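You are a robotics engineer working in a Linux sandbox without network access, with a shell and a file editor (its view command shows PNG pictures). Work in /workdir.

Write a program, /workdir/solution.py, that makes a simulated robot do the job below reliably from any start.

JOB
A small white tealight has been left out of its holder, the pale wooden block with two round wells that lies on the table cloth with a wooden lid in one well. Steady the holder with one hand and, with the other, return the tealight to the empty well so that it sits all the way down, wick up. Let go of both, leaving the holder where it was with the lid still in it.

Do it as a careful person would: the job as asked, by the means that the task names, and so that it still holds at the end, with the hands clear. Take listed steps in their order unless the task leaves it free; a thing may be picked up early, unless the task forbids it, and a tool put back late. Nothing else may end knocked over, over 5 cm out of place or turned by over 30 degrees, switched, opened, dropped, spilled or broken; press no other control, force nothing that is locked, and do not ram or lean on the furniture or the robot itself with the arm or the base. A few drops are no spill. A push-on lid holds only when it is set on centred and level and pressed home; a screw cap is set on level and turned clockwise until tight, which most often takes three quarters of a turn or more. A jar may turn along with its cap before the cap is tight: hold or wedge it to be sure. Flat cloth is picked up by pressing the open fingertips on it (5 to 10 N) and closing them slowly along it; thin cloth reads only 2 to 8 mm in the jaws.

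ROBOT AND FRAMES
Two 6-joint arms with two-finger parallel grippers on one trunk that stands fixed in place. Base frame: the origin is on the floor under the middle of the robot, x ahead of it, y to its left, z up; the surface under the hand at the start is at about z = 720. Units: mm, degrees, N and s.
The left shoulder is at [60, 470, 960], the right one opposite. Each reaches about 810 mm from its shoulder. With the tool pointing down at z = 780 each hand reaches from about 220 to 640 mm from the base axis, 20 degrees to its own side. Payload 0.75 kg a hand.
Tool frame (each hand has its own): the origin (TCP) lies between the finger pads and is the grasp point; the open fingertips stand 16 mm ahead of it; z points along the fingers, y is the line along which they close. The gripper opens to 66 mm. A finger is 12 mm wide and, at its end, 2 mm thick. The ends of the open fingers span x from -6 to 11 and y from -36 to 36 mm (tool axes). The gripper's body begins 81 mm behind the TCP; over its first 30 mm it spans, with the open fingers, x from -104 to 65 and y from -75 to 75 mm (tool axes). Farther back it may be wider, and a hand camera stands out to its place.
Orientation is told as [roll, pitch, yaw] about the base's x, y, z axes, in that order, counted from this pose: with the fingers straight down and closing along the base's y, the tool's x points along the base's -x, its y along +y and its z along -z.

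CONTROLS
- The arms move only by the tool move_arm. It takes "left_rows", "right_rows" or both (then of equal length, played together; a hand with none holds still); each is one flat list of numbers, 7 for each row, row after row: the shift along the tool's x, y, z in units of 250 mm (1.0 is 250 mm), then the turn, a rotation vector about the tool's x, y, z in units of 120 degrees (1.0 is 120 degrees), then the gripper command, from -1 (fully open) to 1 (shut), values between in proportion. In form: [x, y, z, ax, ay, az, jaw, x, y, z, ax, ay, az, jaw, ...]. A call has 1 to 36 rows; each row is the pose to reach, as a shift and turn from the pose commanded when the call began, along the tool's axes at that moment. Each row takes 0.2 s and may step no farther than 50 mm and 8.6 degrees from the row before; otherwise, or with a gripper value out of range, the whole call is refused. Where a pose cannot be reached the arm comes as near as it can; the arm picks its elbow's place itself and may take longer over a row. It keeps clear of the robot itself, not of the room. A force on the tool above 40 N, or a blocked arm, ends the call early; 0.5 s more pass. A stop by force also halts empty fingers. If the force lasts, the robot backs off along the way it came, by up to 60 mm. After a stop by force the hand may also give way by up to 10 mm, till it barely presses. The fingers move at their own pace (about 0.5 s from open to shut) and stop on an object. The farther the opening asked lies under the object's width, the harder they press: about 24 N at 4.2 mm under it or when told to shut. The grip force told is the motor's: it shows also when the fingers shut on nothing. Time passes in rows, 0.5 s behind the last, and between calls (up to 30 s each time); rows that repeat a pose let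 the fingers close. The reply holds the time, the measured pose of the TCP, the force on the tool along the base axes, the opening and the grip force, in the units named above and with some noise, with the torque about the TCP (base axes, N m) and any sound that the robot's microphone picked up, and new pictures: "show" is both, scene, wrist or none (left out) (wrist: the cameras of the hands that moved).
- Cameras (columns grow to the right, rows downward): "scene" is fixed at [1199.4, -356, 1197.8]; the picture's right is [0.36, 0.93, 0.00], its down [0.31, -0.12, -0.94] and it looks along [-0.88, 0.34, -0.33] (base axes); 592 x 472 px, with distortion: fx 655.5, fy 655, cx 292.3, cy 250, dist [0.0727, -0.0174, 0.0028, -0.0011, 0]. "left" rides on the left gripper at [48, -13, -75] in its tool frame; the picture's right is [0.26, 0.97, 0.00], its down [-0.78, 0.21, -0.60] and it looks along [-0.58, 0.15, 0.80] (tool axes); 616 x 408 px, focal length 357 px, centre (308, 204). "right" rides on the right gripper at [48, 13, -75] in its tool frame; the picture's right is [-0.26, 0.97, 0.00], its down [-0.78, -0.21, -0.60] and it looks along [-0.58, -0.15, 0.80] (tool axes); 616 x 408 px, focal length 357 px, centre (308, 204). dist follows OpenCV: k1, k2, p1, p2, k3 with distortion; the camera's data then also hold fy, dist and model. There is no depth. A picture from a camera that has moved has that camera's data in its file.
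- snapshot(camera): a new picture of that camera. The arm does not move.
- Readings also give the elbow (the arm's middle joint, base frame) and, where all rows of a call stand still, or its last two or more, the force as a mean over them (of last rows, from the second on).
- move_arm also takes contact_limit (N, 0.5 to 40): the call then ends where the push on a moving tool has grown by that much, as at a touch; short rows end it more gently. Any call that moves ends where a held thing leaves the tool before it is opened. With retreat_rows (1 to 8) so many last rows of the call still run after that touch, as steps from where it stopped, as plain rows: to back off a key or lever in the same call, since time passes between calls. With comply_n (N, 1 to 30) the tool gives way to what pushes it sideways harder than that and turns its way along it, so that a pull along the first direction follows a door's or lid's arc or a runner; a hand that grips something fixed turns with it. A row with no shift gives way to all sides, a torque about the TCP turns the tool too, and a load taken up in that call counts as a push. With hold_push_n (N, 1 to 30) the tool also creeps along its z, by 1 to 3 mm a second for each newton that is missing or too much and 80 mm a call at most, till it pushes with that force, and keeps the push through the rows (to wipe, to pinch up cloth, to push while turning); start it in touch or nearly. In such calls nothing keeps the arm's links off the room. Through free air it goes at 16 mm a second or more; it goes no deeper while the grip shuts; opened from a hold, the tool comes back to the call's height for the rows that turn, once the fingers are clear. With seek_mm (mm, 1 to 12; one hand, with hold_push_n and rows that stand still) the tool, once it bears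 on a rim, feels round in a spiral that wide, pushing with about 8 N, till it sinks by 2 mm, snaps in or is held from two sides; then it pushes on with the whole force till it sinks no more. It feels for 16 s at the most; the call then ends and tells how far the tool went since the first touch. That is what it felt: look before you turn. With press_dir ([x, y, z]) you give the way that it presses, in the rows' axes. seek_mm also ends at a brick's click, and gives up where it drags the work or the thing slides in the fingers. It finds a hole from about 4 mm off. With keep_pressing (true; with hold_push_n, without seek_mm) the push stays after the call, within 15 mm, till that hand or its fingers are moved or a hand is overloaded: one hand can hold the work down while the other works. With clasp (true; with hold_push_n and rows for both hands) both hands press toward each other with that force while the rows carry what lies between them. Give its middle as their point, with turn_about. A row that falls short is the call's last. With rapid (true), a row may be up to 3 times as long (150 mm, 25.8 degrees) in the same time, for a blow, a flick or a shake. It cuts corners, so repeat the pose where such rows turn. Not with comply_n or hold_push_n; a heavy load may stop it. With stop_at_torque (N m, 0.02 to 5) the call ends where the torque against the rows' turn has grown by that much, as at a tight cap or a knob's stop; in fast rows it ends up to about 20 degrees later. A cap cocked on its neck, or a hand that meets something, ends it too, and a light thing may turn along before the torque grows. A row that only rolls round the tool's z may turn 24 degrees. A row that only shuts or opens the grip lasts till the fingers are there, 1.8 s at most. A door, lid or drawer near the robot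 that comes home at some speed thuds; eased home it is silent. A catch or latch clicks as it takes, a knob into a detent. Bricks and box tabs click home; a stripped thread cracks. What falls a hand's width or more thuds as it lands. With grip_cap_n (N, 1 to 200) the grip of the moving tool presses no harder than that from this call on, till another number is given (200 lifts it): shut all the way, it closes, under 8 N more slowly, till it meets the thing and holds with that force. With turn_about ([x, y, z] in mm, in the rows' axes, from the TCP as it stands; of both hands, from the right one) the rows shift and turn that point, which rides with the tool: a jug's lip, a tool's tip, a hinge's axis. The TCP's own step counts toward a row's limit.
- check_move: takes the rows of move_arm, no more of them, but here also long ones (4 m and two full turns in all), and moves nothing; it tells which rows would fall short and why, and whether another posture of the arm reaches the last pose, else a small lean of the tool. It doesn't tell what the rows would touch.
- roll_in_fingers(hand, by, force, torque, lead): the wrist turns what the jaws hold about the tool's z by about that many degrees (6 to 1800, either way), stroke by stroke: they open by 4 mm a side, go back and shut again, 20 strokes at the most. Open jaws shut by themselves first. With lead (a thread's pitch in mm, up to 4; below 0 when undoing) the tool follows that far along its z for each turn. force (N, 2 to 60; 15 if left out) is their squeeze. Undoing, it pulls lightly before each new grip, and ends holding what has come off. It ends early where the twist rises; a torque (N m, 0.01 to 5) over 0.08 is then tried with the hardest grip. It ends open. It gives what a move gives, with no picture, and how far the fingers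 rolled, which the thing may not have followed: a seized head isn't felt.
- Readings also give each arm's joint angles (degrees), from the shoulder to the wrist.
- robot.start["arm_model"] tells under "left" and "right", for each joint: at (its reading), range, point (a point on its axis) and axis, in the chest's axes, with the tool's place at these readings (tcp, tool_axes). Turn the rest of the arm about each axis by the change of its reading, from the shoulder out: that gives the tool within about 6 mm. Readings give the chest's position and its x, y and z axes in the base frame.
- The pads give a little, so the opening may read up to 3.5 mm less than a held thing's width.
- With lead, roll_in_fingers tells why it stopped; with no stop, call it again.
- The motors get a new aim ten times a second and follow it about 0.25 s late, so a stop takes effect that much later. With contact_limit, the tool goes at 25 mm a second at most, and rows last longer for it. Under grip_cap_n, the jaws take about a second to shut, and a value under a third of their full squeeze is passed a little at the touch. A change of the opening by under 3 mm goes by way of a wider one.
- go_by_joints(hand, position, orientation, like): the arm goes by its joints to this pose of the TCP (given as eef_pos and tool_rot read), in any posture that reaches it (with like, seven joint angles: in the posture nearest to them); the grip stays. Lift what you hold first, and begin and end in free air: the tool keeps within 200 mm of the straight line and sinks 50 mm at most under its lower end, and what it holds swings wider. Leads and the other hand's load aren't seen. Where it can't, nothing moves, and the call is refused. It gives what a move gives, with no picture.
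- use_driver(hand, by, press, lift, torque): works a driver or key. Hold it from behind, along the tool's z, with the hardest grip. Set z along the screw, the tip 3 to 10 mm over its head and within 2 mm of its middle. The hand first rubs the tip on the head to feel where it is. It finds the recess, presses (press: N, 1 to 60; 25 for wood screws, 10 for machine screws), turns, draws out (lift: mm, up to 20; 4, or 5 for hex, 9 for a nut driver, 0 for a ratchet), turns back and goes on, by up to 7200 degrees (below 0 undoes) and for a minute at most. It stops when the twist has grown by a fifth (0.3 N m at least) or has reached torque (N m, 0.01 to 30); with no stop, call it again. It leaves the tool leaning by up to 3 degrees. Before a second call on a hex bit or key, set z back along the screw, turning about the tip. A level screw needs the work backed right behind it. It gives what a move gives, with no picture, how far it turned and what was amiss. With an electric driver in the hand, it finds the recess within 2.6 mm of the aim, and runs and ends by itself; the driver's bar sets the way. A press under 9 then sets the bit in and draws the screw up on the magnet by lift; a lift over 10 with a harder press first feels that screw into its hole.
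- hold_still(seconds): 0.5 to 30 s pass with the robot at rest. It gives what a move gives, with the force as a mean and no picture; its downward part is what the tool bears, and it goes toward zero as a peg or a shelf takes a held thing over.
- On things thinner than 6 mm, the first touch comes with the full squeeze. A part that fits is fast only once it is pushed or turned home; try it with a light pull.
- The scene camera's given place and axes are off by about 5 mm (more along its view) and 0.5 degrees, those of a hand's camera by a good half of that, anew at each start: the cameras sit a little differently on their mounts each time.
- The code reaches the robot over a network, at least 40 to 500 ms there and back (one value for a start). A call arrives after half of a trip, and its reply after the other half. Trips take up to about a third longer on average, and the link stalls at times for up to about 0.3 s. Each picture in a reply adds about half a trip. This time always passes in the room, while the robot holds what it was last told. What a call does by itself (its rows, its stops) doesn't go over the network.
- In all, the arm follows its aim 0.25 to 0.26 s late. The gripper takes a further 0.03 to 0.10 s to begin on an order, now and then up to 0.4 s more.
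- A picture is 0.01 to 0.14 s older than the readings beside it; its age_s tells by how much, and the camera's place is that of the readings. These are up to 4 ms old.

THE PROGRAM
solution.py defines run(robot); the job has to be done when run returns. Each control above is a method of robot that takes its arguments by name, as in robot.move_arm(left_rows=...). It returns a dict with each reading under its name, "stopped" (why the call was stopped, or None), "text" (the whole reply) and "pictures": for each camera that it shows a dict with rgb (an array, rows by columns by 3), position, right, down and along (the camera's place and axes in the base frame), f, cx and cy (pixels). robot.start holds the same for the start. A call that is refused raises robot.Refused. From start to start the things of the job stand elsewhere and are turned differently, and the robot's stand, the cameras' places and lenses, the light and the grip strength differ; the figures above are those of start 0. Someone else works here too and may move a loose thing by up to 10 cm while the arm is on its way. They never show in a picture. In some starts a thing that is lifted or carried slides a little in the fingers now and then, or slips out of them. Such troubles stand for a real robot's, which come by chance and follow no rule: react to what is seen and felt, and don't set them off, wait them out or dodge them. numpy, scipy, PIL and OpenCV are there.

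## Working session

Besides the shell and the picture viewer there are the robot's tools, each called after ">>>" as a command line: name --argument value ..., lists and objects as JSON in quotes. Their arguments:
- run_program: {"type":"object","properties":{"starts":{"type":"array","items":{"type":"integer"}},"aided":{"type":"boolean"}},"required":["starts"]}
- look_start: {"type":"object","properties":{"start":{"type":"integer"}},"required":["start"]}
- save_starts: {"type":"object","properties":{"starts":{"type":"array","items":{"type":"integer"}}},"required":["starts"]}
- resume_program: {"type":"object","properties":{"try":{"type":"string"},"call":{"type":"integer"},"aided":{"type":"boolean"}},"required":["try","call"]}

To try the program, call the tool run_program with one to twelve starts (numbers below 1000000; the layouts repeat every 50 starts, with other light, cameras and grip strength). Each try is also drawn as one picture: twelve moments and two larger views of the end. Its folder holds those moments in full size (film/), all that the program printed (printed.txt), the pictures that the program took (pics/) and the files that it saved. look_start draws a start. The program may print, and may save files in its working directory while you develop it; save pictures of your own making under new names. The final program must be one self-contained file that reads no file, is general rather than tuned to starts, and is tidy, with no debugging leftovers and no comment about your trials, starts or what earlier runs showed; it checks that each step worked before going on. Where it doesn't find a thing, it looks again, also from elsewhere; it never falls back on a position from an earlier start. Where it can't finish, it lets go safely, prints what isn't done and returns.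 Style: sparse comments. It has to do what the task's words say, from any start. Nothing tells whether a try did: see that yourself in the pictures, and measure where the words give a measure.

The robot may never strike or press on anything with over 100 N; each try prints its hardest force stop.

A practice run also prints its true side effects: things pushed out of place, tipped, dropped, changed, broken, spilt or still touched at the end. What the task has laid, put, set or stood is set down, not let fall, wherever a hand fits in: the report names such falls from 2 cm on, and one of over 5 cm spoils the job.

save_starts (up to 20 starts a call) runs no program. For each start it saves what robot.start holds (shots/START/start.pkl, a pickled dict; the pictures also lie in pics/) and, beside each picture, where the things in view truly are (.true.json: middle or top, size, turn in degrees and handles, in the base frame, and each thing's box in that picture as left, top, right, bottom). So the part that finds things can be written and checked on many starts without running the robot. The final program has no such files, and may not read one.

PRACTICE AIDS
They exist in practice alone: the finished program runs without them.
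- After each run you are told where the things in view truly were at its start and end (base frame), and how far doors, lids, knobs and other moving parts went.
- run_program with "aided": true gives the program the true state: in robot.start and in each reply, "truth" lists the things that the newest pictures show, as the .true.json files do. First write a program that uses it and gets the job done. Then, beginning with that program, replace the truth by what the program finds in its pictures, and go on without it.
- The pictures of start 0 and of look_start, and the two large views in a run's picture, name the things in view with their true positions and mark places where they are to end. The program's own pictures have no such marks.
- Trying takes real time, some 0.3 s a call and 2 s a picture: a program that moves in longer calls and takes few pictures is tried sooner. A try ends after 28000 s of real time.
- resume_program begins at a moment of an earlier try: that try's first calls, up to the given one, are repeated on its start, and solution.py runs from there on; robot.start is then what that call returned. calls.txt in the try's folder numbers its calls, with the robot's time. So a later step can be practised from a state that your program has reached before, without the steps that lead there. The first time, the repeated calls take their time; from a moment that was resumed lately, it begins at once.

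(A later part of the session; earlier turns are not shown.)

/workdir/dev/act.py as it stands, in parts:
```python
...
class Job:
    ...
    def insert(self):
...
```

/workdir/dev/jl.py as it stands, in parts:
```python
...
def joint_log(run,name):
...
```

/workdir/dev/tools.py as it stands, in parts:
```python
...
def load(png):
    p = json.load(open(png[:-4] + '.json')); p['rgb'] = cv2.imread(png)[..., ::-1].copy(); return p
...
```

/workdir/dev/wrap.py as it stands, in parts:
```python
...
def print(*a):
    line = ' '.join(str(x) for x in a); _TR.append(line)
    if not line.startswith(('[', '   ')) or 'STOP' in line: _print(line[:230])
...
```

>>> run_program --starts '[3,4,5,6,7,8,10,11,12,13,14,16]' --aided true

```text
start 3: the program ran to its end; ended at 74 s after 34 calls; force stops 0; side effects: none; picture: runs/012_start3/film.png
truly, at the start (base frame, mm): wooden holder block middle [470.0, -50.0, 736.0], turned -90.0 degrees; tealight middle [398.0, 103.0, 728.0], turned 3.0 degrees; block top [470.0, -29.0, 735.0], turned -90.0 degrees; round wooden lid middle [470.0, -72.0, 740.0], turned -90.0 degrees; foil wrapping sheet middle [460.0, -450.0, 721.0], its own corners [[388.0, -355.0, 721.0], [374.0, -534.0, 720.0], [534.0, -545.0, 720.0], [545.0, -367.0, 721.0]], 100% lying open; felt waxing block middle [650.0, 180.0, 735.0], turned -98.0 degrees; beeswax block middle [700.0, -230.0, 732.0], turned -78.0 degrees; sanding block middle [720.0, -100.0, 735.0], turned -15.0 degrees
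truly, at the end (base frame, mm): wooden holder block middle [470.0, -50.0, 736.0], turned -90.0 degrees; tealight middle [470.0, -29.0, 743.0], turned -1.0 degrees; block top [470.0, -29.0, 735.0], turned -90.0 degrees; round wooden lid middle [470.0, -72.0, 740.0], turned -89.0 degrees; foil wrapping sheet middle [460.0, -450.0, 721.0], its own corners [[388.0, -355.0, 721.0], [374.0, -534.0, 720.0], [534.0, -545.0, 720.0], [545.0, -367.0, 721.0]], 100% lying open; beeswax block middle [700.0, -230.0, 732.0], turned -78.0 degrees; sanding block middle [720.0, -100.0, 735.0], turned -15.0 degrees
The tealight sits in its well.

start 4: the program ran to its end; ended at 67 s after 33 calls; force stops 0; side effects: none; picture: runs/012_start4/film.png
truly, at the start (base frame, mm): wooden holder block middle [420.0, -50.0, 736.0], turned -90.0 degrees; tealight middle [435.0, 163.0, 728.0], turned -22.0 degrees; block top [420.0, -29.0, 735.0], turned -90.0 degrees; round wooden lid middle [420.0, -72.0, 740.0], turned -90.0 degrees; felt waxing block middle [600.0, 180.0, 735.0], turned -98.0 degrees
truly, at the end (base frame, mm): wooden holder block middle [421.0, -50.0, 736.0], turned -90.0 degrees; tealight middle [420.0, -28.0, 743.0], turned -43.0 degrees; block top [421.0, -28.0, 735.0], turned -90.0 degrees; round wooden lid middle [421.0, -71.0, 740.0], turned -89.0 degrees
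The tealight sits in its well.

start 5: the program ran to its end; ended at 107 s after 49 calls; force stops 0; side effects: none; picture: runs/012_start5/film.png
truly, at the start (base frame, mm): wooden holder block middle [420.0, 0.0, 736.0], turned -90.0 degrees; tealight middle [389.0, 155.0, 728.0], turned 31.0 degrees; block top [420.0, 21.0, 735.0], turned -90.0 degrees; felt waxing block middle [600.0, 230.0, 735.0], turned -98.0 degrees; round wooden lid middle [420.0, -22.0, 740.0], turned -90.0 degrees
truly, at the end (base frame, mm): wooden holder block middle [421.0, 1.0, 736.0], turned -89.0 degrees; tealight middle [420.0, 22.0, 743.0], turned 27.0 degrees; block top [420.0, 23.0, 735.0], turned -89.0 degrees; round wooden lid middle [422.0, -20.0, 740.0], turned -89.0 degrees
The tealight sits in its well.

start 6: the program ran to its end; ended at 226 s after 123 calls; force stops 2, the hardest at 40 N; side effects: none; picture: runs/012_start6/film.png
truly, at the start (base frame, mm): wooden holder block middle [420.0, -50.0, 736.0], turned -90.0 degrees; tealight middle [499.0, 2.0, 728.0], turned -60.0 degrees; block top [420.0, -29.0, 735.0], turned -90.0 degrees; round wooden lid middle [420.0, -72.0, 740.0], turned -90.0 degrees; foil wrapping sheet middle [410.0, -450.0, 721.0], its own corners [[338.0, -355.0, 721.0], [324.0, -534.0, 720.0], [484.0, -545.0, 720.0], [495.0, -367.0, 721.0]], 100% lying open; felt waxing block middle [600.0, 180.0, 735.0], turned -98.0 degrees; beeswax block middle [650.0, -230.0, 732.0], turned -78.0 degrees; sanding block middle [670.0, -100.0, 735.0], turned -15.0 degrees
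truly, at the end (base frame, mm): wooden holder block middle [427.0, -48.0, 736.0], turned -88.0 degrees; tealight middle [427.0, -26.0, 743.0], turned -83.0 degrees; block top [427.0, -27.0, 735.0], turned -88.0 degrees; round wooden lid middle [428.0, -70.0, 740.0], turned -86.0 degrees; foil wrapping sheet middle [410.0, -450.0, 721.0], its own corners [[338.0, -355.0, 721.0], [324.0, -534.0, 720.0], [484.0, -545.0, 720.0], [495.0, -367.0, 721.0]], 100% lying open; felt waxing block middle [600.0, 180.0, 735.0], turned -98.0 degrees; beeswax block middle [650.0, -230.0, 732.0], turned -78.0 degrees; sanding block middle [670.0, -100.0, 735.0], turned -15.0 degrees
   STOP 17 stopped in row 3 (left hand): the force on the tool passed its limit at 40 N (the readings are from after the stop); the commanded pose is now the measured one
Looking again: the left hand was stopped: stopped in row 3 (left hand): the force on the tool passed its limit at 40 N (the readings are from after the stop); the commanded pose is now the measured one
Looking again: the tealight is no longer where it was
   STOP 48 stopped in row 3 (left hand): the force on the tool passed its limit at 40 N (the readings are from after the stop); the commanded pose is now the measured one
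Looking again: the left hand was stopped: stopped in row 3 (left hand): the force on the tool passed its limit at 40 N (the readings are from after the stop); the commanded pose is now the measured one
Looking again: the tealight is no longer where it was
Looking again: the tealight is no longer where it was
The tealight sits in its well.

start 7: the program ran to its end; ended at 111 s after 50 calls; force stops 0; side effects: none; picture: runs/012_start7/film.png
truly, at the start (base frame, mm): wooden holder block middle [420.0, -100.0, 736.0], turned -90.0 degrees; tealight middle [453.0, 96.0, 728.0], turned -22.0 degrees; block top [420.0, -79.0, 735.0], turned -90.0 degrees; round wooden lid middle [420.0, -122.0, 740.0], turned -90.0 degrees; felt waxing block middle [600.0, 130.0, 735.0], turned -98.0 degrees
truly, at the end (base frame, mm): wooden holder block middle [419.0, -100.0, 736.0], turned -90.0 degrees; tealight middle [419.0, -78.0, 743.0], turned -46.0 degrees; block top [419.0, -78.0, 735.0], turned -90.0 degrees; round wooden lid middle [419.0, -121.0, 740.0], turned -90.0 degrees
Looking again: the tealight is no longer where it was
Looking again: the hand does not get round the tealight
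The tealight sits in its well.

start 8: the program ran to its end; ended at 65 s after 33 calls; force stops 0; side effects: none; picture: runs/012_start8/film.png
truly, at the start (base frame, mm): wooden holder block middle [420.0, -100.0, 736.0], turned -90.0 degrees; tealight middle [357.0, 25.0, 728.0], turned 154.0 degrees; block top [420.0, -79.0, 735.0], turned -90.0 degrees; round wooden lid middle [420.0, -122.0, 740.0], turned -90.0 degrees; felt waxing block middle [600.0, 130.0, 735.0], turned -98.0 degrees; foil wrapping sheet middle [410.0, -500.0, 721.0], its own corners [[338.0, -405.0, 721.0], [324.0, -584.0, 720.0], [484.0, -595.0, 720.0], [495.0, -417.0, 721.0]], 100% lying open; beeswax block middle [650.0, -280.0, 732.0], turned -78.0 degrees; sanding block middle [670.0, -150.0, 735.0], turned -15.0 degrees
truly, at the end (base frame, mm): wooden holder block middle [421.0, -101.0, 736.0], turned -90.0 degrees; tealight middle [421.0, -80.0, 743.0], turned 155.0 degrees; block top [421.0, -80.0, 735.0], turned -90.0 degrees; round wooden lid middle [422.0, -122.0, 740.0], turned -89.0 degrees; foil wrapping sheet middle [410.0, -500.0, 721.0], its own corners [[338.0, -405.0, 721.0], [324.0, -584.0, 720.0], [484.0, -595.0, 720.0], [495.0, -417.0, 721.0]], 100% lying open; beeswax block middle [650.0, -280.0, 732.0], turned -78.0 degrees; sanding block middle [670.0, -150.0, 735.0], turned -15.0 degrees
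The tealight sits in its well.

start 10: the program ran to its end; ended at 71 s after 33 calls; force stops 0; side effects: none; picture: runs/012_start10/film.png
truly, at the start (base frame, mm): wooden holder block middle [420.0, -100.0, 736.0], turned -90.0 degrees; tealight middle [459.0, 26.0, 728.0], turned 91.0 degrees; block top [420.0, -79.0, 735.0], turned -90.0 degrees; round wooden lid middle [420.0, -122.0, 740.0], turned -90.0 degrees; felt waxing block middle [600.0, 130.0, 735.0], turned -98.0 degrees
truly, at the end (base frame, mm): wooden holder block middle [419.0, -99.0, 736.0], turned -91.0 degrees; tealight middle [419.0, -78.0, 743.0], turned 83.0 degrees; block top [419.0, -78.0, 735.0], turned -91.0 degrees; round wooden lid middle [419.0, -121.0, 740.0], turned -91.0 degrees; felt waxing block middle [600.0, 130.0, 735.0], turned -98.0 degrees
The tealight sits in its well.

start 11: the program ran to its end; ended at 70 s after 33 calls; force stops 0; side effects: none; picture: runs/012_start11/film.png
truly, at the start (base frame, mm): wooden holder block middle [420.0, -100.0, 736.0], turned -90.0 degrees; tealight middle [325.0, 106.0, 728.0], turned -156.0 degrees; block top [420.0, -79.0, 735.0], turned -90.0 degrees; round wooden lid middle [420.0, -122.0, 740.0], turned -90.0 degrees; felt waxing block middle [600.0, 130.0, 735.0], turned -98.0 degrees; beeswax block middle [650.0, -280.0, 732.0], turned -78.0 degrees; sanding block middle [670.0, -150.0, 735.0], turned -15.0 degrees; foil wrapping sheet middle [410.0, -500.0, 721.0], its own corners [[338.0, -405.0, 721.0], [324.0, -584.0, 720.0], [484.0, -595.0, 720.0], [495.0, -417.0, 721.0]], 100% lying open
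truly, at the end (base frame, mm): wooden holder block middle [422.0, -100.0, 736.0], turned -88.0 degrees; tealight middle [421.0, -78.0, 743.0], turned -155.0 degrees; block top [422.0, -78.0, 735.0], turned -88.0 degrees; round wooden lid middle [423.0, -121.0, 740.0], turned -88.0 degrees; beeswax block middle [650.0, -280.0, 732.0], turned -78.0 degrees; sanding block middle [670.0, -150.0, 735.0], turned -15.0 degrees; foil wrapping sheet middle [410.0, -500.0, 721.0], its own corners [[338.0, -405.0, 721.0], [324.0, -584.0, 720.0], [484.0, -595.0, 720.0], [495.0, -417.0, 721.0]], 100% lying open
The tealight sits in its well.

start 12: the program ran to its end; ended at 75 s after 38 calls; force stops 0; side effects: none; picture: runs/012_start12/film.png
truly, at the start (base frame, mm): wooden holder block middle [420.0, -50.0, 736.0], turned -90.0 degrees; tealight middle [535.0, 46.0, 728.0], turned 175.0 degrees; block top [420.0, -29.0, 735.0], turned -90.0 degrees; round wooden lid middle [420.0, -72.0, 740.0], turned -90.0 degrees; felt waxing block middle [600.0, 180.0, 735.0], turned -98.0 degrees; sanding block middle [670.0, -100.0, 735.0], turned -15.0 degrees; beeswax block middle [650.0, -230.0, 732.0], turned -78.0 degrees; foil wrapping sheet middle [410.0, -450.0, 721.0], its own corners [[338.0, -355.0, 721.0], [324.0, -534.0, 720.0], [484.0, -545.0, 720.0], [495.0, -367.0, 721.0]], 100% lying open
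truly, at the end (base frame, mm): wooden holder block middle [420.0, -51.0, 736.0], turned -90.0 degrees; tealight middle [419.0, -29.0, 743.0], turned 179.0 degrees; block top [420.0, -29.0, 735.0], turned -90.0 degrees; round wooden lid middle [419.0, -72.0, 740.0], turned -90.0 degrees; felt waxing block middle [600.0, 180.0, 735.0], turned -98.0 degrees; sanding block middle [670.0, -100.0, 735.0], turned -15.0 degrees; foil wrapping sheet middle [410.0, -450.0, 721.0], its own corners [[338.0, -355.0, 721.0], [324.0, -534.0, 720.0], [484.0, -545.0, 720.0], [495.0, -367.0, 721.0]], 100% lying open; beeswax block middle [650.0, -230.0, 732.0], turned -78.0 degrees
Looking again: the tealight is no longer where it was
The tealight sits in its well.

start 13: the program ran to its end; ended at 69 s after 35 calls; force stops 0; side effects: none; picture: runs/012_start13/film.png
truly, at the start (base frame, mm): wooden holder block middle [470.0, -50.0, 736.0], turned -90.0 degrees; tealight middle [567.0, 49.0, 728.0], turned 108.0 degrees; block top [470.0, -29.0, 735.0], turned -90.0 degrees; round wooden lid middle [470.0, -72.0, 740.0], turned -90.0 degrees; felt waxing block middle [650.0, 180.0, 735.0], turned -98.0 degrees
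truly, at the end (base frame, mm): wooden holder block middle [471.0, -50.0, 736.0], turned -90.0 degrees; tealight middle [471.0, -28.0, 743.0], turned 99.0 degrees; block top [471.0, -29.0, 735.0], turned -90.0 degrees; round wooden lid middle [471.0, -71.0, 740.0], turned -90.0 degrees; felt waxing block middle [650.0, 180.0, 735.0], turned -98.0 degrees
The tealight sits in its well.

start 14: the program ran to its end; ended at 79 s after 41 calls; force stops 0; side effects: none; picture: runs/012_start14/film.png
truly, at the start (base frame, mm): wooden holder block middle [420.0, -100.0, 736.0], turned -90.0 degrees; tealight middle [525.0, 100.0, 728.0], turned 4.0 degrees; block top [420.0, -79.0, 735.0], turned -90.0 degrees; round wooden lid middle [420.0, -122.0, 740.0], turned -90.0 degrees; felt waxing block middle [600.0, 130.0, 735.0], turned -98.0 degrees; sanding block middle [670.0, -150.0, 735.0], turned -15.0 degrees; beeswax block middle [650.0, -280.0, 732.0], turned -78.0 degrees; foil wrapping sheet middle [410.0, -500.0, 721.0], its own corners [[338.0, -405.0, 721.0], [324.0, -584.0, 720.0], [484.0, -595.0, 720.0], [495.0, -417.0, 721.0]], 100% lying open
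truly, at the end (base frame, mm): wooden holder block middle [420.0, -100.0, 736.0], turned -90.0 degrees; tealight middle [420.0, -80.0, 743.0], turned -9.0 degrees; block top [420.0, -79.0, 735.0], turned -90.0 degrees; round wooden lid middle [420.0, -122.0, 740.0], turned -90.0 degrees; felt waxing block middle [600.0, 130.0, 735.0], turned -98.0 degrees; sanding block middle [670.0, -150.0, 735.0], turned -15.0 degrees; beeswax block middle [650.0, -280.0, 732.0], turned -78.0 degrees; foil wrapping sheet middle [410.0, -500.0, 721.0], its own corners [[338.0, -405.0, 721.0], [324.0, -584.0, 720.0], [484.0, -595.0, 720.0], [495.0, -417.0, 721.0]], 100% lying open
The tealight sits in its well.

start 16: the program ran to its end; ended at 80 s after 41 calls; force stops 0; side effects: none; picture: runs/012_start16/film.png
truly, at the start (base frame, mm): wooden holder block middle [420.0, -50.0, 736.0], turned -90.0 degrees; tealight middle [346.0, -13.0, 728.0], turned -155.0 degrees; block top [420.0, -29.0, 735.0], turned -90.0 degrees; round wooden lid middle [420.0, -72.0, 740.0], turned -90.0 degrees; felt waxing block middle [600.0, 180.0, 735.0], turned -98.0 degrees
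truly, at the end (base frame, mm): wooden holder block middle [422.0, -50.0, 736.0], turned -89.0 degrees; tealight middle [422.0, -29.0, 743.0], turned -151.0 degrees; block top [421.0, -28.0, 735.0], turned -89.0 degrees; round wooden lid middle [423.0, -71.0, 740.0], turned -89.0 degrees
The tealight sits in its well.
```

```bash
cd /workdir; cut -c1-170 runs/012_start6/trace.txt | grep -v see_in_hand | sed -n 8,135p
```

```text
[5] go right [416.8 -86.2 743.5] miss [ 0.6 -0.3 -1.4] [-0.  -0.3 -0.1] q5 41
[5] close_in [416.3 -50.9 746.8] ax [-1.1  1.7] 0.99/0.99
      truth 6 [('woo', [421.0, -50.0, 737.0], 0), ('tea', [499.0, 2.0, 728.0], 0)]
[6] set_jaws right 0 -> 44.5
[7] go left [375.8  28.1 821.2] miss [ 0.6  1.7 -3.3] [0.4 0.4 0. ] q5 20
[7] search_holder [428.9 -52.7 760.6] ax [1.5 4.2] 0.99/0.95
[8] go left [410.3  -8.2 801.1] miss [-0.7  0.3 -2.1] [ 0.1  0.1 -0. ] q5 24
[8] inspect_holder [425.7 -52.6 759.6] ax [1.6 4.1] 0.92/0.87
   seated False [ 0.2  0.2 -3.3] 0.08 [15.2 39.9]
      truth 9 [('woo', [421.0, -50.0, 737.0], 0), ('tea', [541.0, -60.0, 728.0], 0)]
[9] go left [454.1  56.4 810.6] miss [-1.4 -0.8  0.6] [ 0.1  0.  -0.1] q5 22
      truth 10 [('woo', [422.0, -50.0, 736.0], 0), ('tea', [541.0, -60.0, 728.0], 0)]
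[10] set_jaws right 66.0 -> 66.1
[11] go right [ 418.7 -110.6  789.6] miss [-0.   0.1 -2.2] [ 0.3  0.  -0.4] q5 43
[12] go right [ 417.9 -180.5  859.4] miss [-0.6  0.9  1.2] [0.1 0.1 0.1] q5 49
[13] go left [503.3  -7.2 822.9] miss [ 0.9  1.9 -1.1] [-0.2  0.2  0.3] q5 37
[13] sight_cup [543.  -64.9 744.9] ax [1.5 4.3] 0.93/1.00
[13] plan_grip (np.float64(37.0), 0, 58)
[14] go left [516.3 -35.3 795.1] miss [ 0.1 -0.7 -1.7] [ 0.4  0.3 -0.1] q5 27
[15] go left [530.9 -45.8 772.7] miss [ 0.6  0.4 -0.9] [ 0.  -0.3 -0.1] q5 28
[16] go left [537.5 -52.1 759.5] miss [ 0.  -0.  -0.4] [ 0.   0.  -0.1] q5 30
   STOP 17 stopped in row 3 (left hand): the force on the tool passed its limit at 40 N (the readings are from after the stop); the commanded pose is now the measured one
Looking again: the left hand was stopped: stopped in row 3 (left hand): the force on the tool passed its limit at 40 N (the readings are from after the stop); the command
[18] set_jaws left 58 -> 58.0
[19] go left [540.8 -57.  820. ] miss [ 0.1 -0.2 -2.9] [-0.1 -0.1 -0.1] q5 36
[20] go right [ 413.7 -164.1  816.4] miss [-1.2  0.3 -7.2] [-0.3  0.5 -0.3] q5 46
[20] search_holder [420.5 -52.1 744.3] ax [-1.   1.8] 0.99/0.90
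[21] go right [ 420.4 -128.2  781. ] miss [-0.6 -1.  -1.2] [-0.3  0.3 -0.3] q5 44
[22] go right [ 419.2 -102.4  758.2] miss [-0.1 -0.3  0.5] [0.2 0.2 0.6] q5 43
[23] go right [419.  -85.9 743.6] miss [-0.2 -0.5 -0.7] [-0.2 -0.1  0. ] q5 42
[23] close_in [418.  -50.3 747. ] ax [-1.2  1.6] 1.00/1.00
      truth 24 [('woo', [423.0, -50.0, 736.0], 0), ('tea', [541.0, -60.0, 728.0], 0)]
[24] set_jaws right 0 -> 44.6
[25] go left [407.3  -8.1 800. ] miss [0.5 1.2 1.9] [ 0.2 -0.1  0.2] q5 24
[25] inspect_holder [427.2 -52.6 759.6] ax [1.3 4.1] 0.93/0.89
   seated False [ 0.1  0.4 -4.4] 0.07 [11.3 38.8]
[26] find tealight [546. -58. 736.] ax [ 0.  -0.1] 0.86/1.00
[27] set_jaws right 66.0 -> 65.5
[28] go right [ 419.9 -111.2  788.9] miss [-0.6 -0.2 -1.2] [0.1 0.  0.1] q5 43
[29] go right [ 419.4 -181.4  859.7] miss [-0.1  0.9 -0.3] [ 0.1 -0.1  0.1] q5 50
[30] go left [498.6  -6.5 811. ] miss [-1.3 -1.1 -0.1] [-0.2  0.3 -0. ] q5 35
[30] sight_cup [543.4 -63.2 744.5] ax [1.4 4.3] 0.92/1.00
[30] plan_grip (np.float64(39.0), -15, 58)
[31] go left [524.7 -26.3 793.8] miss [-1.1 -0.3 -1.2] [-0.1  0.1 -0.1] q5 26
Looking again: the tealight is no longer where it was
[32] set_jaws left 58 -> 58.5
[33] go left [523.9 -26.5 820. ] miss [ 0.   0.4 -0.7] [ 0.  -0.2 -0.1] q5 29
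[34] go right [ 416.8 -163.6  816.5] miss [ 0.7 -0.9  3.4] [ 0.1 -0.  -0.2] q5 47
[34] search_holder [421.9 -52.5 744.7] ax [-0.9  1.8] 1.00/0.85
[35] go right [ 422.7 -128.6  781.5] miss [ 0.6 -0.  -1.7] [-0.3  0.   0.2] q5 45
[36] go right [ 421.2 -102.1  758.2] miss [ 0.1  0.4 -0.4] [-0.1 -0.1 -0.2] q5 43
[37] go right [420.4 -85.7 743.4] miss [ 0.1 -0.4 -0.4] [ 0.  -0.  -0.3] q5 42
[37] close_in [419.1 -50.2 747. ] ax [-1.2  1.6] 1.00/1.00
      truth 38 [('woo', [422.0, -49.0, 737.0], 0), ('tea', [541.0, -60.0, 728.0], 0)]
[38] set_jaws right 0 -> 44.5
      truth 39 [('woo', [423.0, -49.0, 737.0], 0), ('tea', [541.0, -60.0, 728.0], 0)]
[39] go left [408.6  -8.1 800.1] miss [ 2.3 -0.1  2.6] [ 0.1 -0.6 -0.1] q5 24
[39] inspect_holder [427.1 -52.1 760.1] ax [1.  3.8] 0.88/0.86
   seated False [ 0.1  0.3 -4.2] 0.09 [ 9.9 39.5]
[40] find tealight [546.3 -58.1 736.1] ax [ 0.1 -0.1] 0.85/1.00
      truth 41 [('woo', [423.0, -49.0, 736.0], 0), ('tea', [541.0, -60.0, 728.0], 0)]
[41] set_jaws right 66.0 -> 66.1
[42] go right [ 419.7 -111.5  788.2] miss [1.3 0.1 0.4] [ 0.6 -0.2  0.1] q5 44
[43] go right [ 422.  -181.4  860.6] miss [0.5 0.7 0.1] [ 0.2 -0.1 -0.1] q5 51
[44] go left [498.9  -6.6 811.1] miss [-0.9  0.6 -1.4] [0.1 0.3 0.2] q5 36
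[44] sight_cup [543.6 -63.3 744.5] ax [1.2 4.3] 0.91/1.00
[44] plan_grip (np.float64(37.0), 0, 58)
[45] go left [516.8 -33.6 794.5] miss [ 0.4  0.8 -1.1] [ 0.4  0.1 -0.2] q5 26
[46] go left [531.4 -45.9 772.8] miss [-0.3 -0.5 -1.1] [-0.3  0.   0.2] q5 28
[47] go left [537.4 -52.  759.3] miss [-0.2  0.  -0.6] [-0.1  0.1  0.1] q5 30
   STOP 48 stopped in row 3 (left hand): the force on the tool passed its limit at 40 N (the readings are from after the stop); the commanded pose is now the measured one
Looking again: the left hand was stopped: stopped in row 3 (left hand): the force on the tool passed its limit at 40 N (the readings are from after the stop); the command
[49] set_jaws left 58 -> 57.8
[50] go left [542.6 -57.  820. ] miss [-0.6  0.6 -3.8] [0.1 0.  0.1] q5 36
[51] go right [ 419.4 -163.5  816.6] miss [-1.6 -0.2 -6.4] [-0.1  1.  -0.3] q5 48
[51] search_holder [421.9 -51.6 744.6] ax [-1.1  1.7] 0.98/0.92
[52] go right [ 421.9 -127.7  781.3] miss [ 0.  -0.7 -0.9] [-0.5 -0.2 -0.2] q5 44
[53] go right [ 421.1 -101.4  758.4] miss [ 0.2  0.1 -0.8] [0.1 0.2 0.4] q5 43
[54] go right [420.4 -84.9 743.6] miss [ 0.3 -0.5 -0.9] [-0.2 -0.3 -0.2] q5 42
[54] close_in [419.6 -49.3 747. ] ax [-1.2  1.6] 0.99/1.00
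      truth 55 [('woo', [424.0, -49.0, 736.0], 0), ('tea', [541.0, -60.0, 728.0], 0)]
[55] set_jaws right 0 -> 44.5
      truth 56 [('woo', [424.0, -49.0, 737.0], 0), ('tea', [541.0, -60.0, 728.0], 0)]
[56] go left [408.6  -7.6 800.7] miss [0.6 0.5 2.5] [ 0.1 -0.3 -0.2] q5 24
[56] inspect_holder [428.5 -51.8 759.4] ax [1.4 4.1] 0.95/0.89
   seated False [-0.7  0.5  5.9] 0.17 [20.  41.7]
[57] find tealight [546.2 -58.1 736.1] ax [ 0.1 -0.1] 0.85/1.00
      truth 58 [('woo', [424.0, -49.0, 736.0], 0), ('tea', [541.0, -60.0, 728.0], 0)]
[58] set_jaws right 66.0 -> 66.1
[59] go right [ 421.6 -110.   789.2] miss [-1.   0.4 -1.1] [0.1 0.1 0.1] q5 44
[60] go right [ 421.1 -179.6  860.1] miss [ 0.5 -0.6  0.6] [ 0.5  0.  -0.1] q5 51
[61] go left [498.8  -6.6 811.1] miss [-0.1  0.3 -1.9] [0.  0.6 0.2] q5 36
[61] sight_cup [543.3 -63.1 744.6] ax [1.4 4.4] 0.90/1.00
[61] plan_grip (np.float64(45.0), -30, 58)
[62] go left [534.5 -20.1 792.7] miss [-0.5 -0.9 -1.7] [-0.1 -0.   0.1] q5 36
Looking again: the tealight is no longer where it was
[63] set_jaws left 58 -> 57.8
[64] go left [534.3 -21.2 820. ] miss [-0.2 -0.2 -0.6] [ 0.1 -0.1 -0.3] q5 38
[65] go right [ 419.  -162.7  816.6] miss [-0.1  0.5  2.6] [ 0.1 -0.2  0.1] q5 47
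[65] search_holder [423.3 -52.1 745. ] ax [-0.9  1.7] 0.98/0.85
[66] go right [ 423.9 -128.2  781.6] miss [-1.  -0.7 -1.6] [-0.5  0.1  0.1] q5 45
[67] go right [ 422.5 -101.4  758.3] miss [ 1.  -0.1 -1.1] [ 0.1  0.  -0.2] q5 43
[68] go right [421.8 -85.1 743.3] miss [-0.2  0.1 -0.1] [-0.2 -0.1  0.4] q5 42
[68] close_in [420.9 -49.4 747.1] ax [-1.2  1.5] 1.00/1.00
      truth 69 [('woo', [424.0, -49.0, 737.0], 0), ('tea', [541.0, -60.0, 728.0], 0)]
[69] set_jaws right 0 -> 44.5
      truth 70 [('woo', [425.0, -49.0, 737.0], 0), ('tea', [541.0, -60.0, 728.0], 0)]
[70] go left [409.9  -7.4 799.8] miss [1.6 0.7 2.4] [ 0.2 -0.1  0.2] q5 24
[70] inspect_holder [428.7 -51.8 759.7] ax [1. 4.] 0.91/0.87
   seated False [ 0.1  0.2 -4.1] 0.10 [21.2 40. ]
[71] find tealight [546.2 -58.1 736.1] ax [ 0.1 -0.1] 0.85/1.00
      truth 72 [('woo', [425.0, -49.0, 736.0], 0), ('tea', [541.0, -60.0, 728.0], 0)]
[72] set_jaws right 66.0 -> 66.1
[73] go right [ 423.  -109.4  789.7] miss [-0.9 -0.4 -1. ] [-0.1  0.3  0.1] q5 44
[74] go right [ 422.9 -179.8  860.6] miss [-0.7  0.6  0.1] [ 0.5 -0.  -0.1] q5 51
[75] go left [498.8  -6.6 811.1] miss [-0.9 -0.6 -0.8] [-0.5  0.1 -0.2] q5 35
[75] sight_cup [543.7 -63.1 744.3] ax [1.3 4.3] 0.91/1.00
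[75] plan_grip (np.float64(39.0), -15, 58)
[76] go left [524.9 -26.1 793.5] miss [-1.  -0.9 -2. ] [0.3 0.1 0. ] q5 26
Looking again: the tealight is no longer where it was
[77] set_jaws left 58 -> 57.8
[78] go left [524.6 -27.  820. ] miss [-0.5  0.4 -1.1] [ 0.2  0.  -0. ] q5 29
[79] go right [ 420.8 -162.7  816.6] miss [-0.4  0.1  1.7] [-0.1 -0.1  0.1] q5 48
[79] search_holder [423.9 -51.4 744.5] ax [-1.   1.7] 0.98/0.89
[80] go right [ 424.4 -127.6  781.2] miss [ 0.9 -1.3 -0.8] [-0.1 -0.  -0.1] q5 45
[81] go right [ 423.1 -101.4  758.3] miss [-0.2 -0.5 -0.3] [-0.2  0.  -0.2] q5 43
[82] go right [422.4 -84.8 743.8] miss [ 0.7  0.4 -0.6] [-0.1  0.1 -0.1] q5 42
[82] close_in [421.3 -49.1 747.1] ax [-1.2  1.6] 1.00/1.00
```

View /workdir/runs/012_start6/film.png

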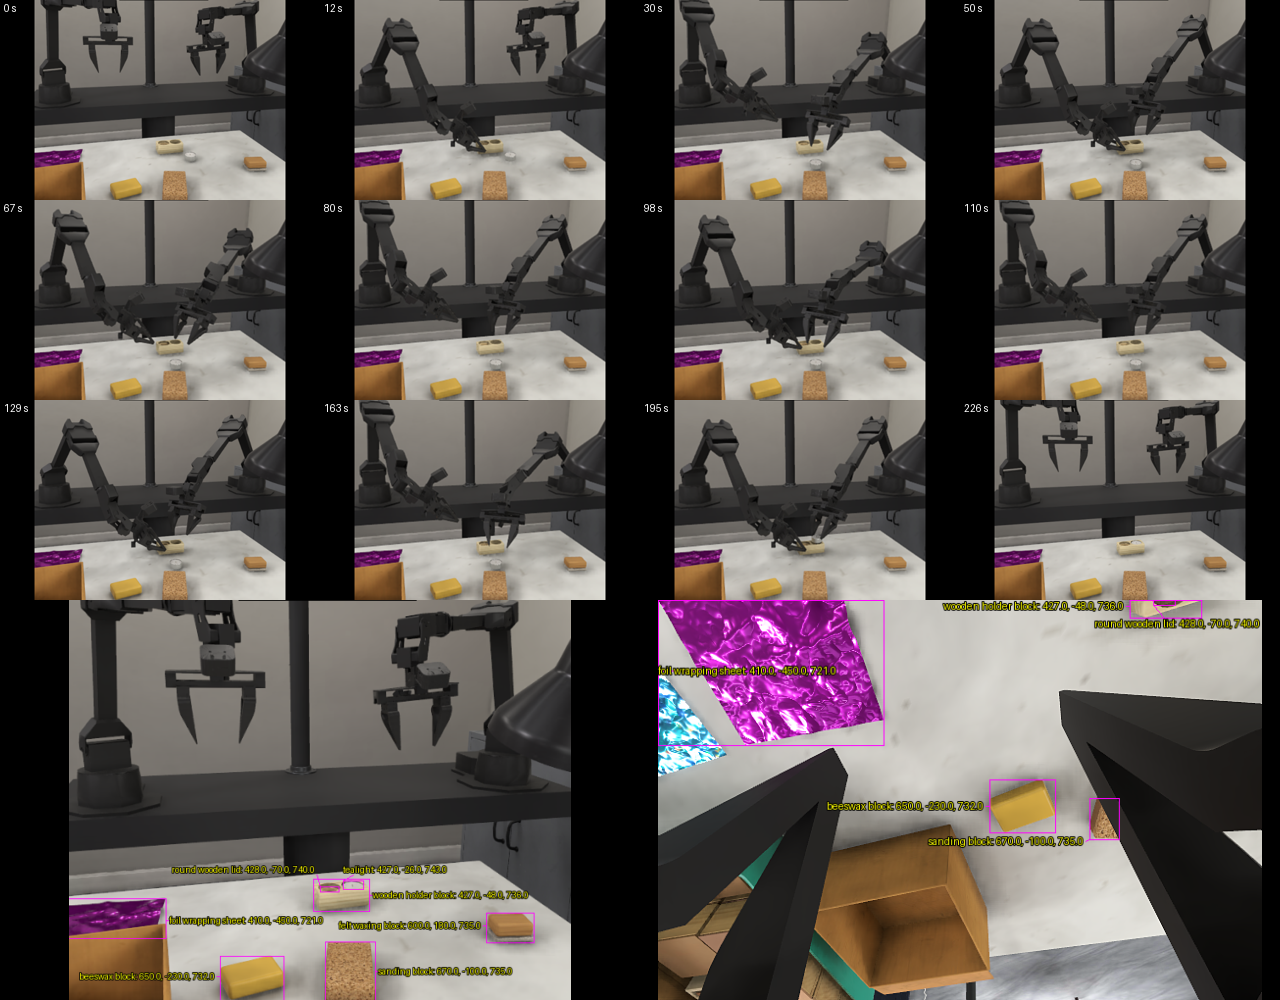

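```bash
cd /workdir; python3 - <<'E'
import sys; sys.path.insert(0,'dev')
from jl import *
np.set_printoptions(precision=1,suppress=True,linewidth=220)
for o in joint_log('runs/012_start6','left'):
    if o['moved'] and (12<o['n']<20 or 29<o['n']<33 or 43<o['n']<50 or 60<o['n']<64 or 85<o['n']<100): print(o['n'],'q',o['q'],'e',o['e'],'F',o['F'],'tau',o['tau'],o['p'])
st,log=pickle.load(open('runs/012_start6/log.pkl','rb'))
print(st['arm_model']['left']['range'])
print(log[16][2]['text'][:900])
E
cut -c1-170 runs/012_start6/trace.txt | grep -v see_in_hand | sed -n 140,165p; grep -n . runs/012_start6/calls.txt | sed -n 15,45p | cut -c1-100
```

```text
13 q [46.9 50.5 61.3  0.4 37.2 -0.2] e [ 0.3  0.8 -0.7 -0.1  0.2  0. ] F [-16.6  17.6   2.4] tau [ 0.1  1.4  5.5 -0.1  3.5 -0.1] [504.2  -5.3 821.8]
14 q [48.  56.9 57.4 -0.1 27.1  6.5] e [ 0.2  0.4  0.2 -0.3 -1.1  0.2] F [-13.5  15.2   5.3] tau [-0.1  0.2  4.   0.1  3.   0.1] [516.4 -36.  793.4]
15 q [47.6 63.4 49.   0.  28.4  6.7] e [-0.   0.4 -0.1 -0.1 -0.2  0.3] F [-18.2  19.5   5.2] tau [ 0.2  0.9  4.6 -0.1  3.  -0.1] [531.5 -45.4 771.8]
16 q [47.5 67.7 42.7  0.3 30.5  6.8] e [-0.   0.3  0.1 -0.3 -0.3  0.6] F [-20.8  21.    6. ] tau [ 0.9  1.3  4.8 -0.   3.4 -0.2] [537.5 -52.1 759.1]
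17 q [47.6 68.6 40.2  0.  31.3  7.4] e [ 0.2  1.1  0.6 -0.5 -0.9  0.5] F [-15.9  18.1   2.8] tau [-0.3  2.3  4.5 -0.   2.9  0. ] [540.6 -56.8 763.6]
18 q [47.6 68.7 40.1  0.  31.3  7.5] e [ 0.2  1.2  0.7 -0.3 -1.   0.3] F [ 2.  -2.2  1.4] tau [ 0.  -1.2 -0.9  0.1 -0.2  0. ] [540.8 -57.  763.8]
19 q [47.6 62.9 41.2  0.1 35.9  7.4] e [ 0.2 -0.9  0.7 -0.4 -0.5  0.5] F [ 19.4 -21.6  -7.4] tau [ 0.2  1.4 -3.2  0.  -3.3 -0. ] [540.9 -57.2 817.1]
30 q [47.4 50.8 62.9  0.5 35.3 -0.3] e [ 0.1  2.3 -0.3 -0.4 -0.4  0.5] F [-15.   17.1   3.6] tau [-0.3  0.6  4.9  0.   3.1  0. ] [497.3  -7.6 810.9]
31 q [ 43.1  56.8  59.7  30.8  26.5 -38. ] e [ 0.   2.4 -0.6 -0.4 -0.7  0.2] F [-15.3  12.4   7.2] tau [ 2.1 -1.1  3.2 -0.1  2.8 -0.1] [523.6 -26.6 792.6]
32 q [ 43.1  56.9  59.5  30.5  26.7 -37.7] e [ 0.2  1.1  0.  -0.  -0.8 -0.2] F [-7.9  5.3 -1.1] tau [ 1.3  2.   2.7 -0.1  1.2 -0. ] [523.9 -26.5 792.2]
44 q [47.4 50.9 62.9  0.1 35.5  0.1] e [ 0.   2.2 -0.1 -0.2 -0.4  0.5] F [-15.1  16.6   2.9] tau [-0.1  1.1  5.1 -0.   3.1 -0. ] [498.   -6.  809.7]
45 q [47.7 56.4 58.8  0.2 26.   5.7] e [ 0.4  2.2  0.1 -0.6 -1.3  1. ] F [-13.   16.1   6.2] tau [-0.9 -0.3  3.8 -0.   2.9  0.1] [517.2 -32.8 793.4]
46 q [47.6 63.6 48.7  0.1 28.5  7.1] e [ 0.1  2.2 -0.2 -0.7 -0.3  0.7] F [-17.6  20.9   5.2] tau [-0.7  1.1  4.8 -0.   3.2  0. ] [531.1 -46.4 771.7]
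47 q [47.5 67.7 42.8  0.1 30.3  7. ] e [ 0.1  2.2 -0.4 -0.7 -0.1  0.5] F [-20.   20.6   6. ] tau [0.6 1.1 4.6 0.1 3.3 0. ] [537.2 -52.  758.7]
48 q [47.5 68.6 39.9  0.1 31.3  7. ] e [ 0.1  2.9  0.6 -0.9 -1.   0.8] F [-7.6  8.3  0.9] tau [-0.   1.2  2.1  0.   1.2  0. ] [542.6 -56.9 765.6]
49 q [47.5 68.6 39.9  0.1 31.3  7. ] e [ 0.1  3.2  0.4 -0.9 -0.9  0.8] F [-10.8  11.3   3. ] tau [0.2 0.9 2.7 0.1 2.1 0. ] [542.6 -57.  766. ]
61 q [47.3 51.2 62.5  0.5 35.7 -0.1] e [ 0.1  4.1 -0.2 -0.9 -0.6  1. ] F [-15.9  15.    2.6] tau [ 1.   1.2  5.   0.1  3.  -0.1] [498.7  -6.3 809.2]
62 q [ 37.9  60.7  55.6  55.5  35.9 -75.2] e [-0.1  3.9 -0.4 -0.4 -0.4 -0.3] F [-17.8  10.8   6.6] tau [ 3.3 -1.2  2.7 -0.3  2.7 -0.1] [534. -21. 791.]
63 q [ 37.9  60.7  55.4  55.4  36.  -75. ] e [ 0.   2.8  0.  -0.6 -0.7 -0.3] F [-9.3  6.1  0.6] tau [ 1.3  1.2  2.4 -0.3  1.3  0.1] [534.3 -21.2 792. ]
89 q [47.6 50.7 63.3 -0.6 35.1  0.8] e [-0.2  4.3 -0.8 -0.4 -0.1  0.3] F [-14.8  16.5   2.7] tau [-0.2  1.1  5.   0.   3.1  0. ] [496.5  -7.1 811. ]
90 q [ 52.3  56.8  59.2 -29.5  26.9  48.7] e [ 0.2  4.5 -1.  -0.3 -0.3  0.2] F [-10.5  14.7   6. ] tau [-1.5 -0.7  3.1  0.2  2.6  0.1] [510.3 -39.7 794. ]
91 q [ 51.7  64.5  48.6 -24.5  30.2  43.4] e [-0.1  4.1 -0.5 -0.7 -0.3  0.7] F [-14.9  20.9   6.7] tau [-1.8 -0.1  3.8  0.1  2.9  0. ] [523.8 -50.  766.3]
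92 q [ 51.3  67.8  44.5 -24.6  30.2  43.2] e [-0.   4.2 -0.7 -0.6 -0.   0.7] F [-17.5  21.5   6.6] tau [-0.8  0.6  4.2  0.1  3.1 -0.1] [532.4 -52.6 754.9]
93 q [ 51.2  69.   42.1 -24.2  30.7  42.5] e [ 0.   4.6 -0.3 -1.3 -0.4  1.4] F [-20.5  27.2  10.6] tau [-2.  -1.   4.  -0.1  3.6 -0.1] [536.5 -55.7 755.6]
94 q [ 51.3  69.2  43.3 -25.6  29.4  44.3] e [ 0.3  4.8 -0.3 -0.8 -0.2  0.9] F [-11.1  14.6   8.4] tau [-1.  -2.2  1.3 -0.2  1.8 -0.1] [534.  -54.3 747.3]
95 q [ 51.3  69.2  43.1 -25.8  29.7  44.5] e [ 0.1  3.8 -0.6 -0.4 -0.2  0.5] F [-0.1 -0.2  2.8] tau [-0.1 -1.6 -0.7  0.   0.1  0.1] [535.  -53.9 749.5]
96 q [ 51.3  64.7  44.6 -23.3  33.2  41.7] e [ 0.2  0.9  0.6 -0.6 -0.5  0.7] F [ 12.7 -16.8 -10.9] tau [ 1.5  3.6 -1.2  0.1 -2.5 -0.1] [533.9 -52.5 785. ]
97 q [ 51.3  63.4  45.2 -22.9  33.9  41.2] e [ 0.1  0.9  0.5 -0.4 -0.5  0.5] F [ 13.5 -18.4  -9.9] tau [ 1.8  2.8 -1.9  0.1 -2.9 -0. ] [533.8 -52.2 795.1]
98 q [53.5 42.2 88.4 -0.3  6.2  4.2] e [ 0.3  1.7  0.1  2.1 -0.9 -1.9] F [ 10.9 -16.8  -9.2] tau [ 0.8  2.9 -3.  -0.  -1.2 -0.1] [423.  -20.6 801.5]
99 q [ 48.8  33.8 108.2  -4.7  -5.2   9. ] e [ 0.   2.1  0.   3.4 -0.5 -3.2] F [  9.  -11.9  -9.3] tau [ 0.4  3.  -2.2  0.1 -0.4  0.1] [412.8  64.4 794. ]
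[[-175.0, 175.0], [-104.0, 70.0], [0.0, 0.0], [2.0, 178.0], [-175.0, 175.0], [-105.0, 126.0], [-175.0, 175.0]]
time_s: 35.4
left_eef_pos: [540.6, -56.8, 763.6]
left_tool_rot: [-6.3, -39.5, -37.9]
left_contact_force: [-15.9, 18.1, 2.8]
left_ft_torque: [-0.29, -0.27, 0.02]
left_gripper_width: 58.0
left_grip_force: 0.0
left_joint angles: [47.6, 68.6, 0.0, 40.2, 0.0, 31.3, 7.4]
left_elbow: [263.2, 248.0, 1014.1]
right_eef_pos: [416.4, -180.2, 862.0]
right_tool_rot: [-2.4, -53.0, 91.5]
right_contact_force: [-0.4, 0.4, -0.8]
right_ft_torque: [-0.24, -0.11, -0.03]
right_gripper_width: 66.1
right_grip_force: 0.0
right_joint angles: [20.3, 24.5, 0.0, 114.4, 77.0, 49.5, -128.6]
right_elbow: [228.1, -407.8, 1208.0]
left joints allow a turn about the tool's z of: [180.0, -160.0]
chest position: [0.0, 0.1, 960.0]
chest axes: [[1.0, 0.0, 0.0], [0.0, 1.0, 0.0], [0.0, 0.0, 1.0]]
stops so far: 1, the hardest at 40 N
stopped in row 3 (left hand): the force on the tool passed its limit at 40 N (the readings are fro
   seated False [-0.6  0.4  5.8] 0.15 [19.1 42.3]
      truth 85 [('woo', [426.0, -48.0, 737.0], 0), ('tea', [541.0, -60.0, 728.0], 0)]
[85] find tealight [546.1 -58.  736. ] ax [ 0.  -0.1] 0.84/1.00
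      truth 86 [('woo', [426.0, -48.0, 736.0], 0), ('tea', [541.0, -60.0, 728.0], 0)]
[86] set_jaws right 66.0 -> 66.1
[87] go right [ 423.7 -109.1  789.4] miss [-0.1 -0.4 -1.4] [0.3 0.4 0.1] q5 45
[88] go right [ 424.5 -179.5  860. ] miss [-0.5  0.4  1.4] [-0.1  0.1  0.1] q5 51
[89] go left [498.6  -6.5 811. ] miss [-2.1 -0.6 -0. ] [ 0.1 -0.1  0.2] q5 35
[89] sight_cup [543.2 -62.9 744.2] ax [1.5 4.5] 0.90/1.00
[89] plan_grip (np.float64(41.0), 15, 58)
[90] go left [509.7 -40.7 794.8] miss [ 0.6  1.  -0.8] [-0.   0.2  0.2] q5 27
[91] go left [523.8 -49.3 768.3] miss [ 0.  -0.7 -2. ] [ 0.2  0.3 -0. ] q5 30
[92] go left [531.9 -52.8 755.3] miss [ 0.5  0.2 -0.4] [ 0.  -0.1 -0.2] q5 30
[93] go left [534.8 -54.1 748.3] miss [ 1.7 -1.6  7.3] [-0.2 -0.3 -0.2] q5 31
[94] go left [534.6 -54.3 748.2] miss [-0.6 -0.  -0.9] [-0.2 -0.1  0. ] q5 29
[94] close_in [541.2 -57.3 739.1] ax [1.8 4.7] 0.90/0.88
      truth 95 [('woo', [426.0, -48.0, 736.0], 0), ('tea', [541.0, -61.0, 729.0], 1)]
[95] set_jaws left 0 -> 36.7
      truth 96 [('woo', [426.0, -48.0, 736.0], 0), ('tea', [541.0, -59.0, 765.0], 1)]
[96] go left [535.  -53.9 795.3] miss [ -1.1   1.4 -10.3] [0.7 0.6 0. ] q5 33
      truth 97 [('woo', [426.0, -48.0, 736.0], 0), ('tea', [541.0, -58.0, 775.0], 1)]
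[97] go left [533.9 -52.5 795.3] miss [-0.1  0.3 -0.2] [ 0.  -0.   0.1] q5 34
      truth 98 [('woo', [426.0, -48.0, 736.0], 0), ('tea', [422.0, -31.0, 777.0], 1)]
[98] go left [422.8 -21.  798.3] miss [0.2 0.4 3.2] [-0.1 -0.3 -0. ] q5 6
      truth 99 [('woo', [426.0, -48.0, 736.0], 0), ('tea', [412.0, 53.0, 770.0], 1)]
[99] go left [413.   65.8 792.3] miss [-0.2 -1.4  1.7] [-0.5 -0.2 -0.3] q5 -5
15:15 32.1 s move_arm
16:16 33.6 s move_arm
17:17 35.4 s move_arm
18:18 36.8 s move_arm
19:19 38.8 s move_arm
20:20 40.2 s move_arm
21:21 42.5 s move_arm
22:22 44.5 s move_arm
23:23 46.3 s move_arm
24:24 47.6 s move_arm
25:25 49.9 s move_arm
26:26 50.1 s snapshot
27:27 51.9 s move_arm
28:28 54.1 s move_arm
29:29 56.2 s move_arm
30:30 58.0 s move_arm
31:31 60.1 s move_arm
32:32 61.4 s move_arm
33:33 63.1 s move_arm
34:34 64.5 s move_arm
35:35 67.0 s move_arm
36:36 68.9 s move_arm
37:37 70.7 s move_arm
38:38 72.0 s move_arm
39:39 74.1 s move_arm
40:40 74.3 s snapshot
41:41 75.9 s move_arm
42:42 78.2 s move_arm
43:43 80.3 s move_arm
44:44 82.1 s move_arm
45:45 84.2 s move_arm
```

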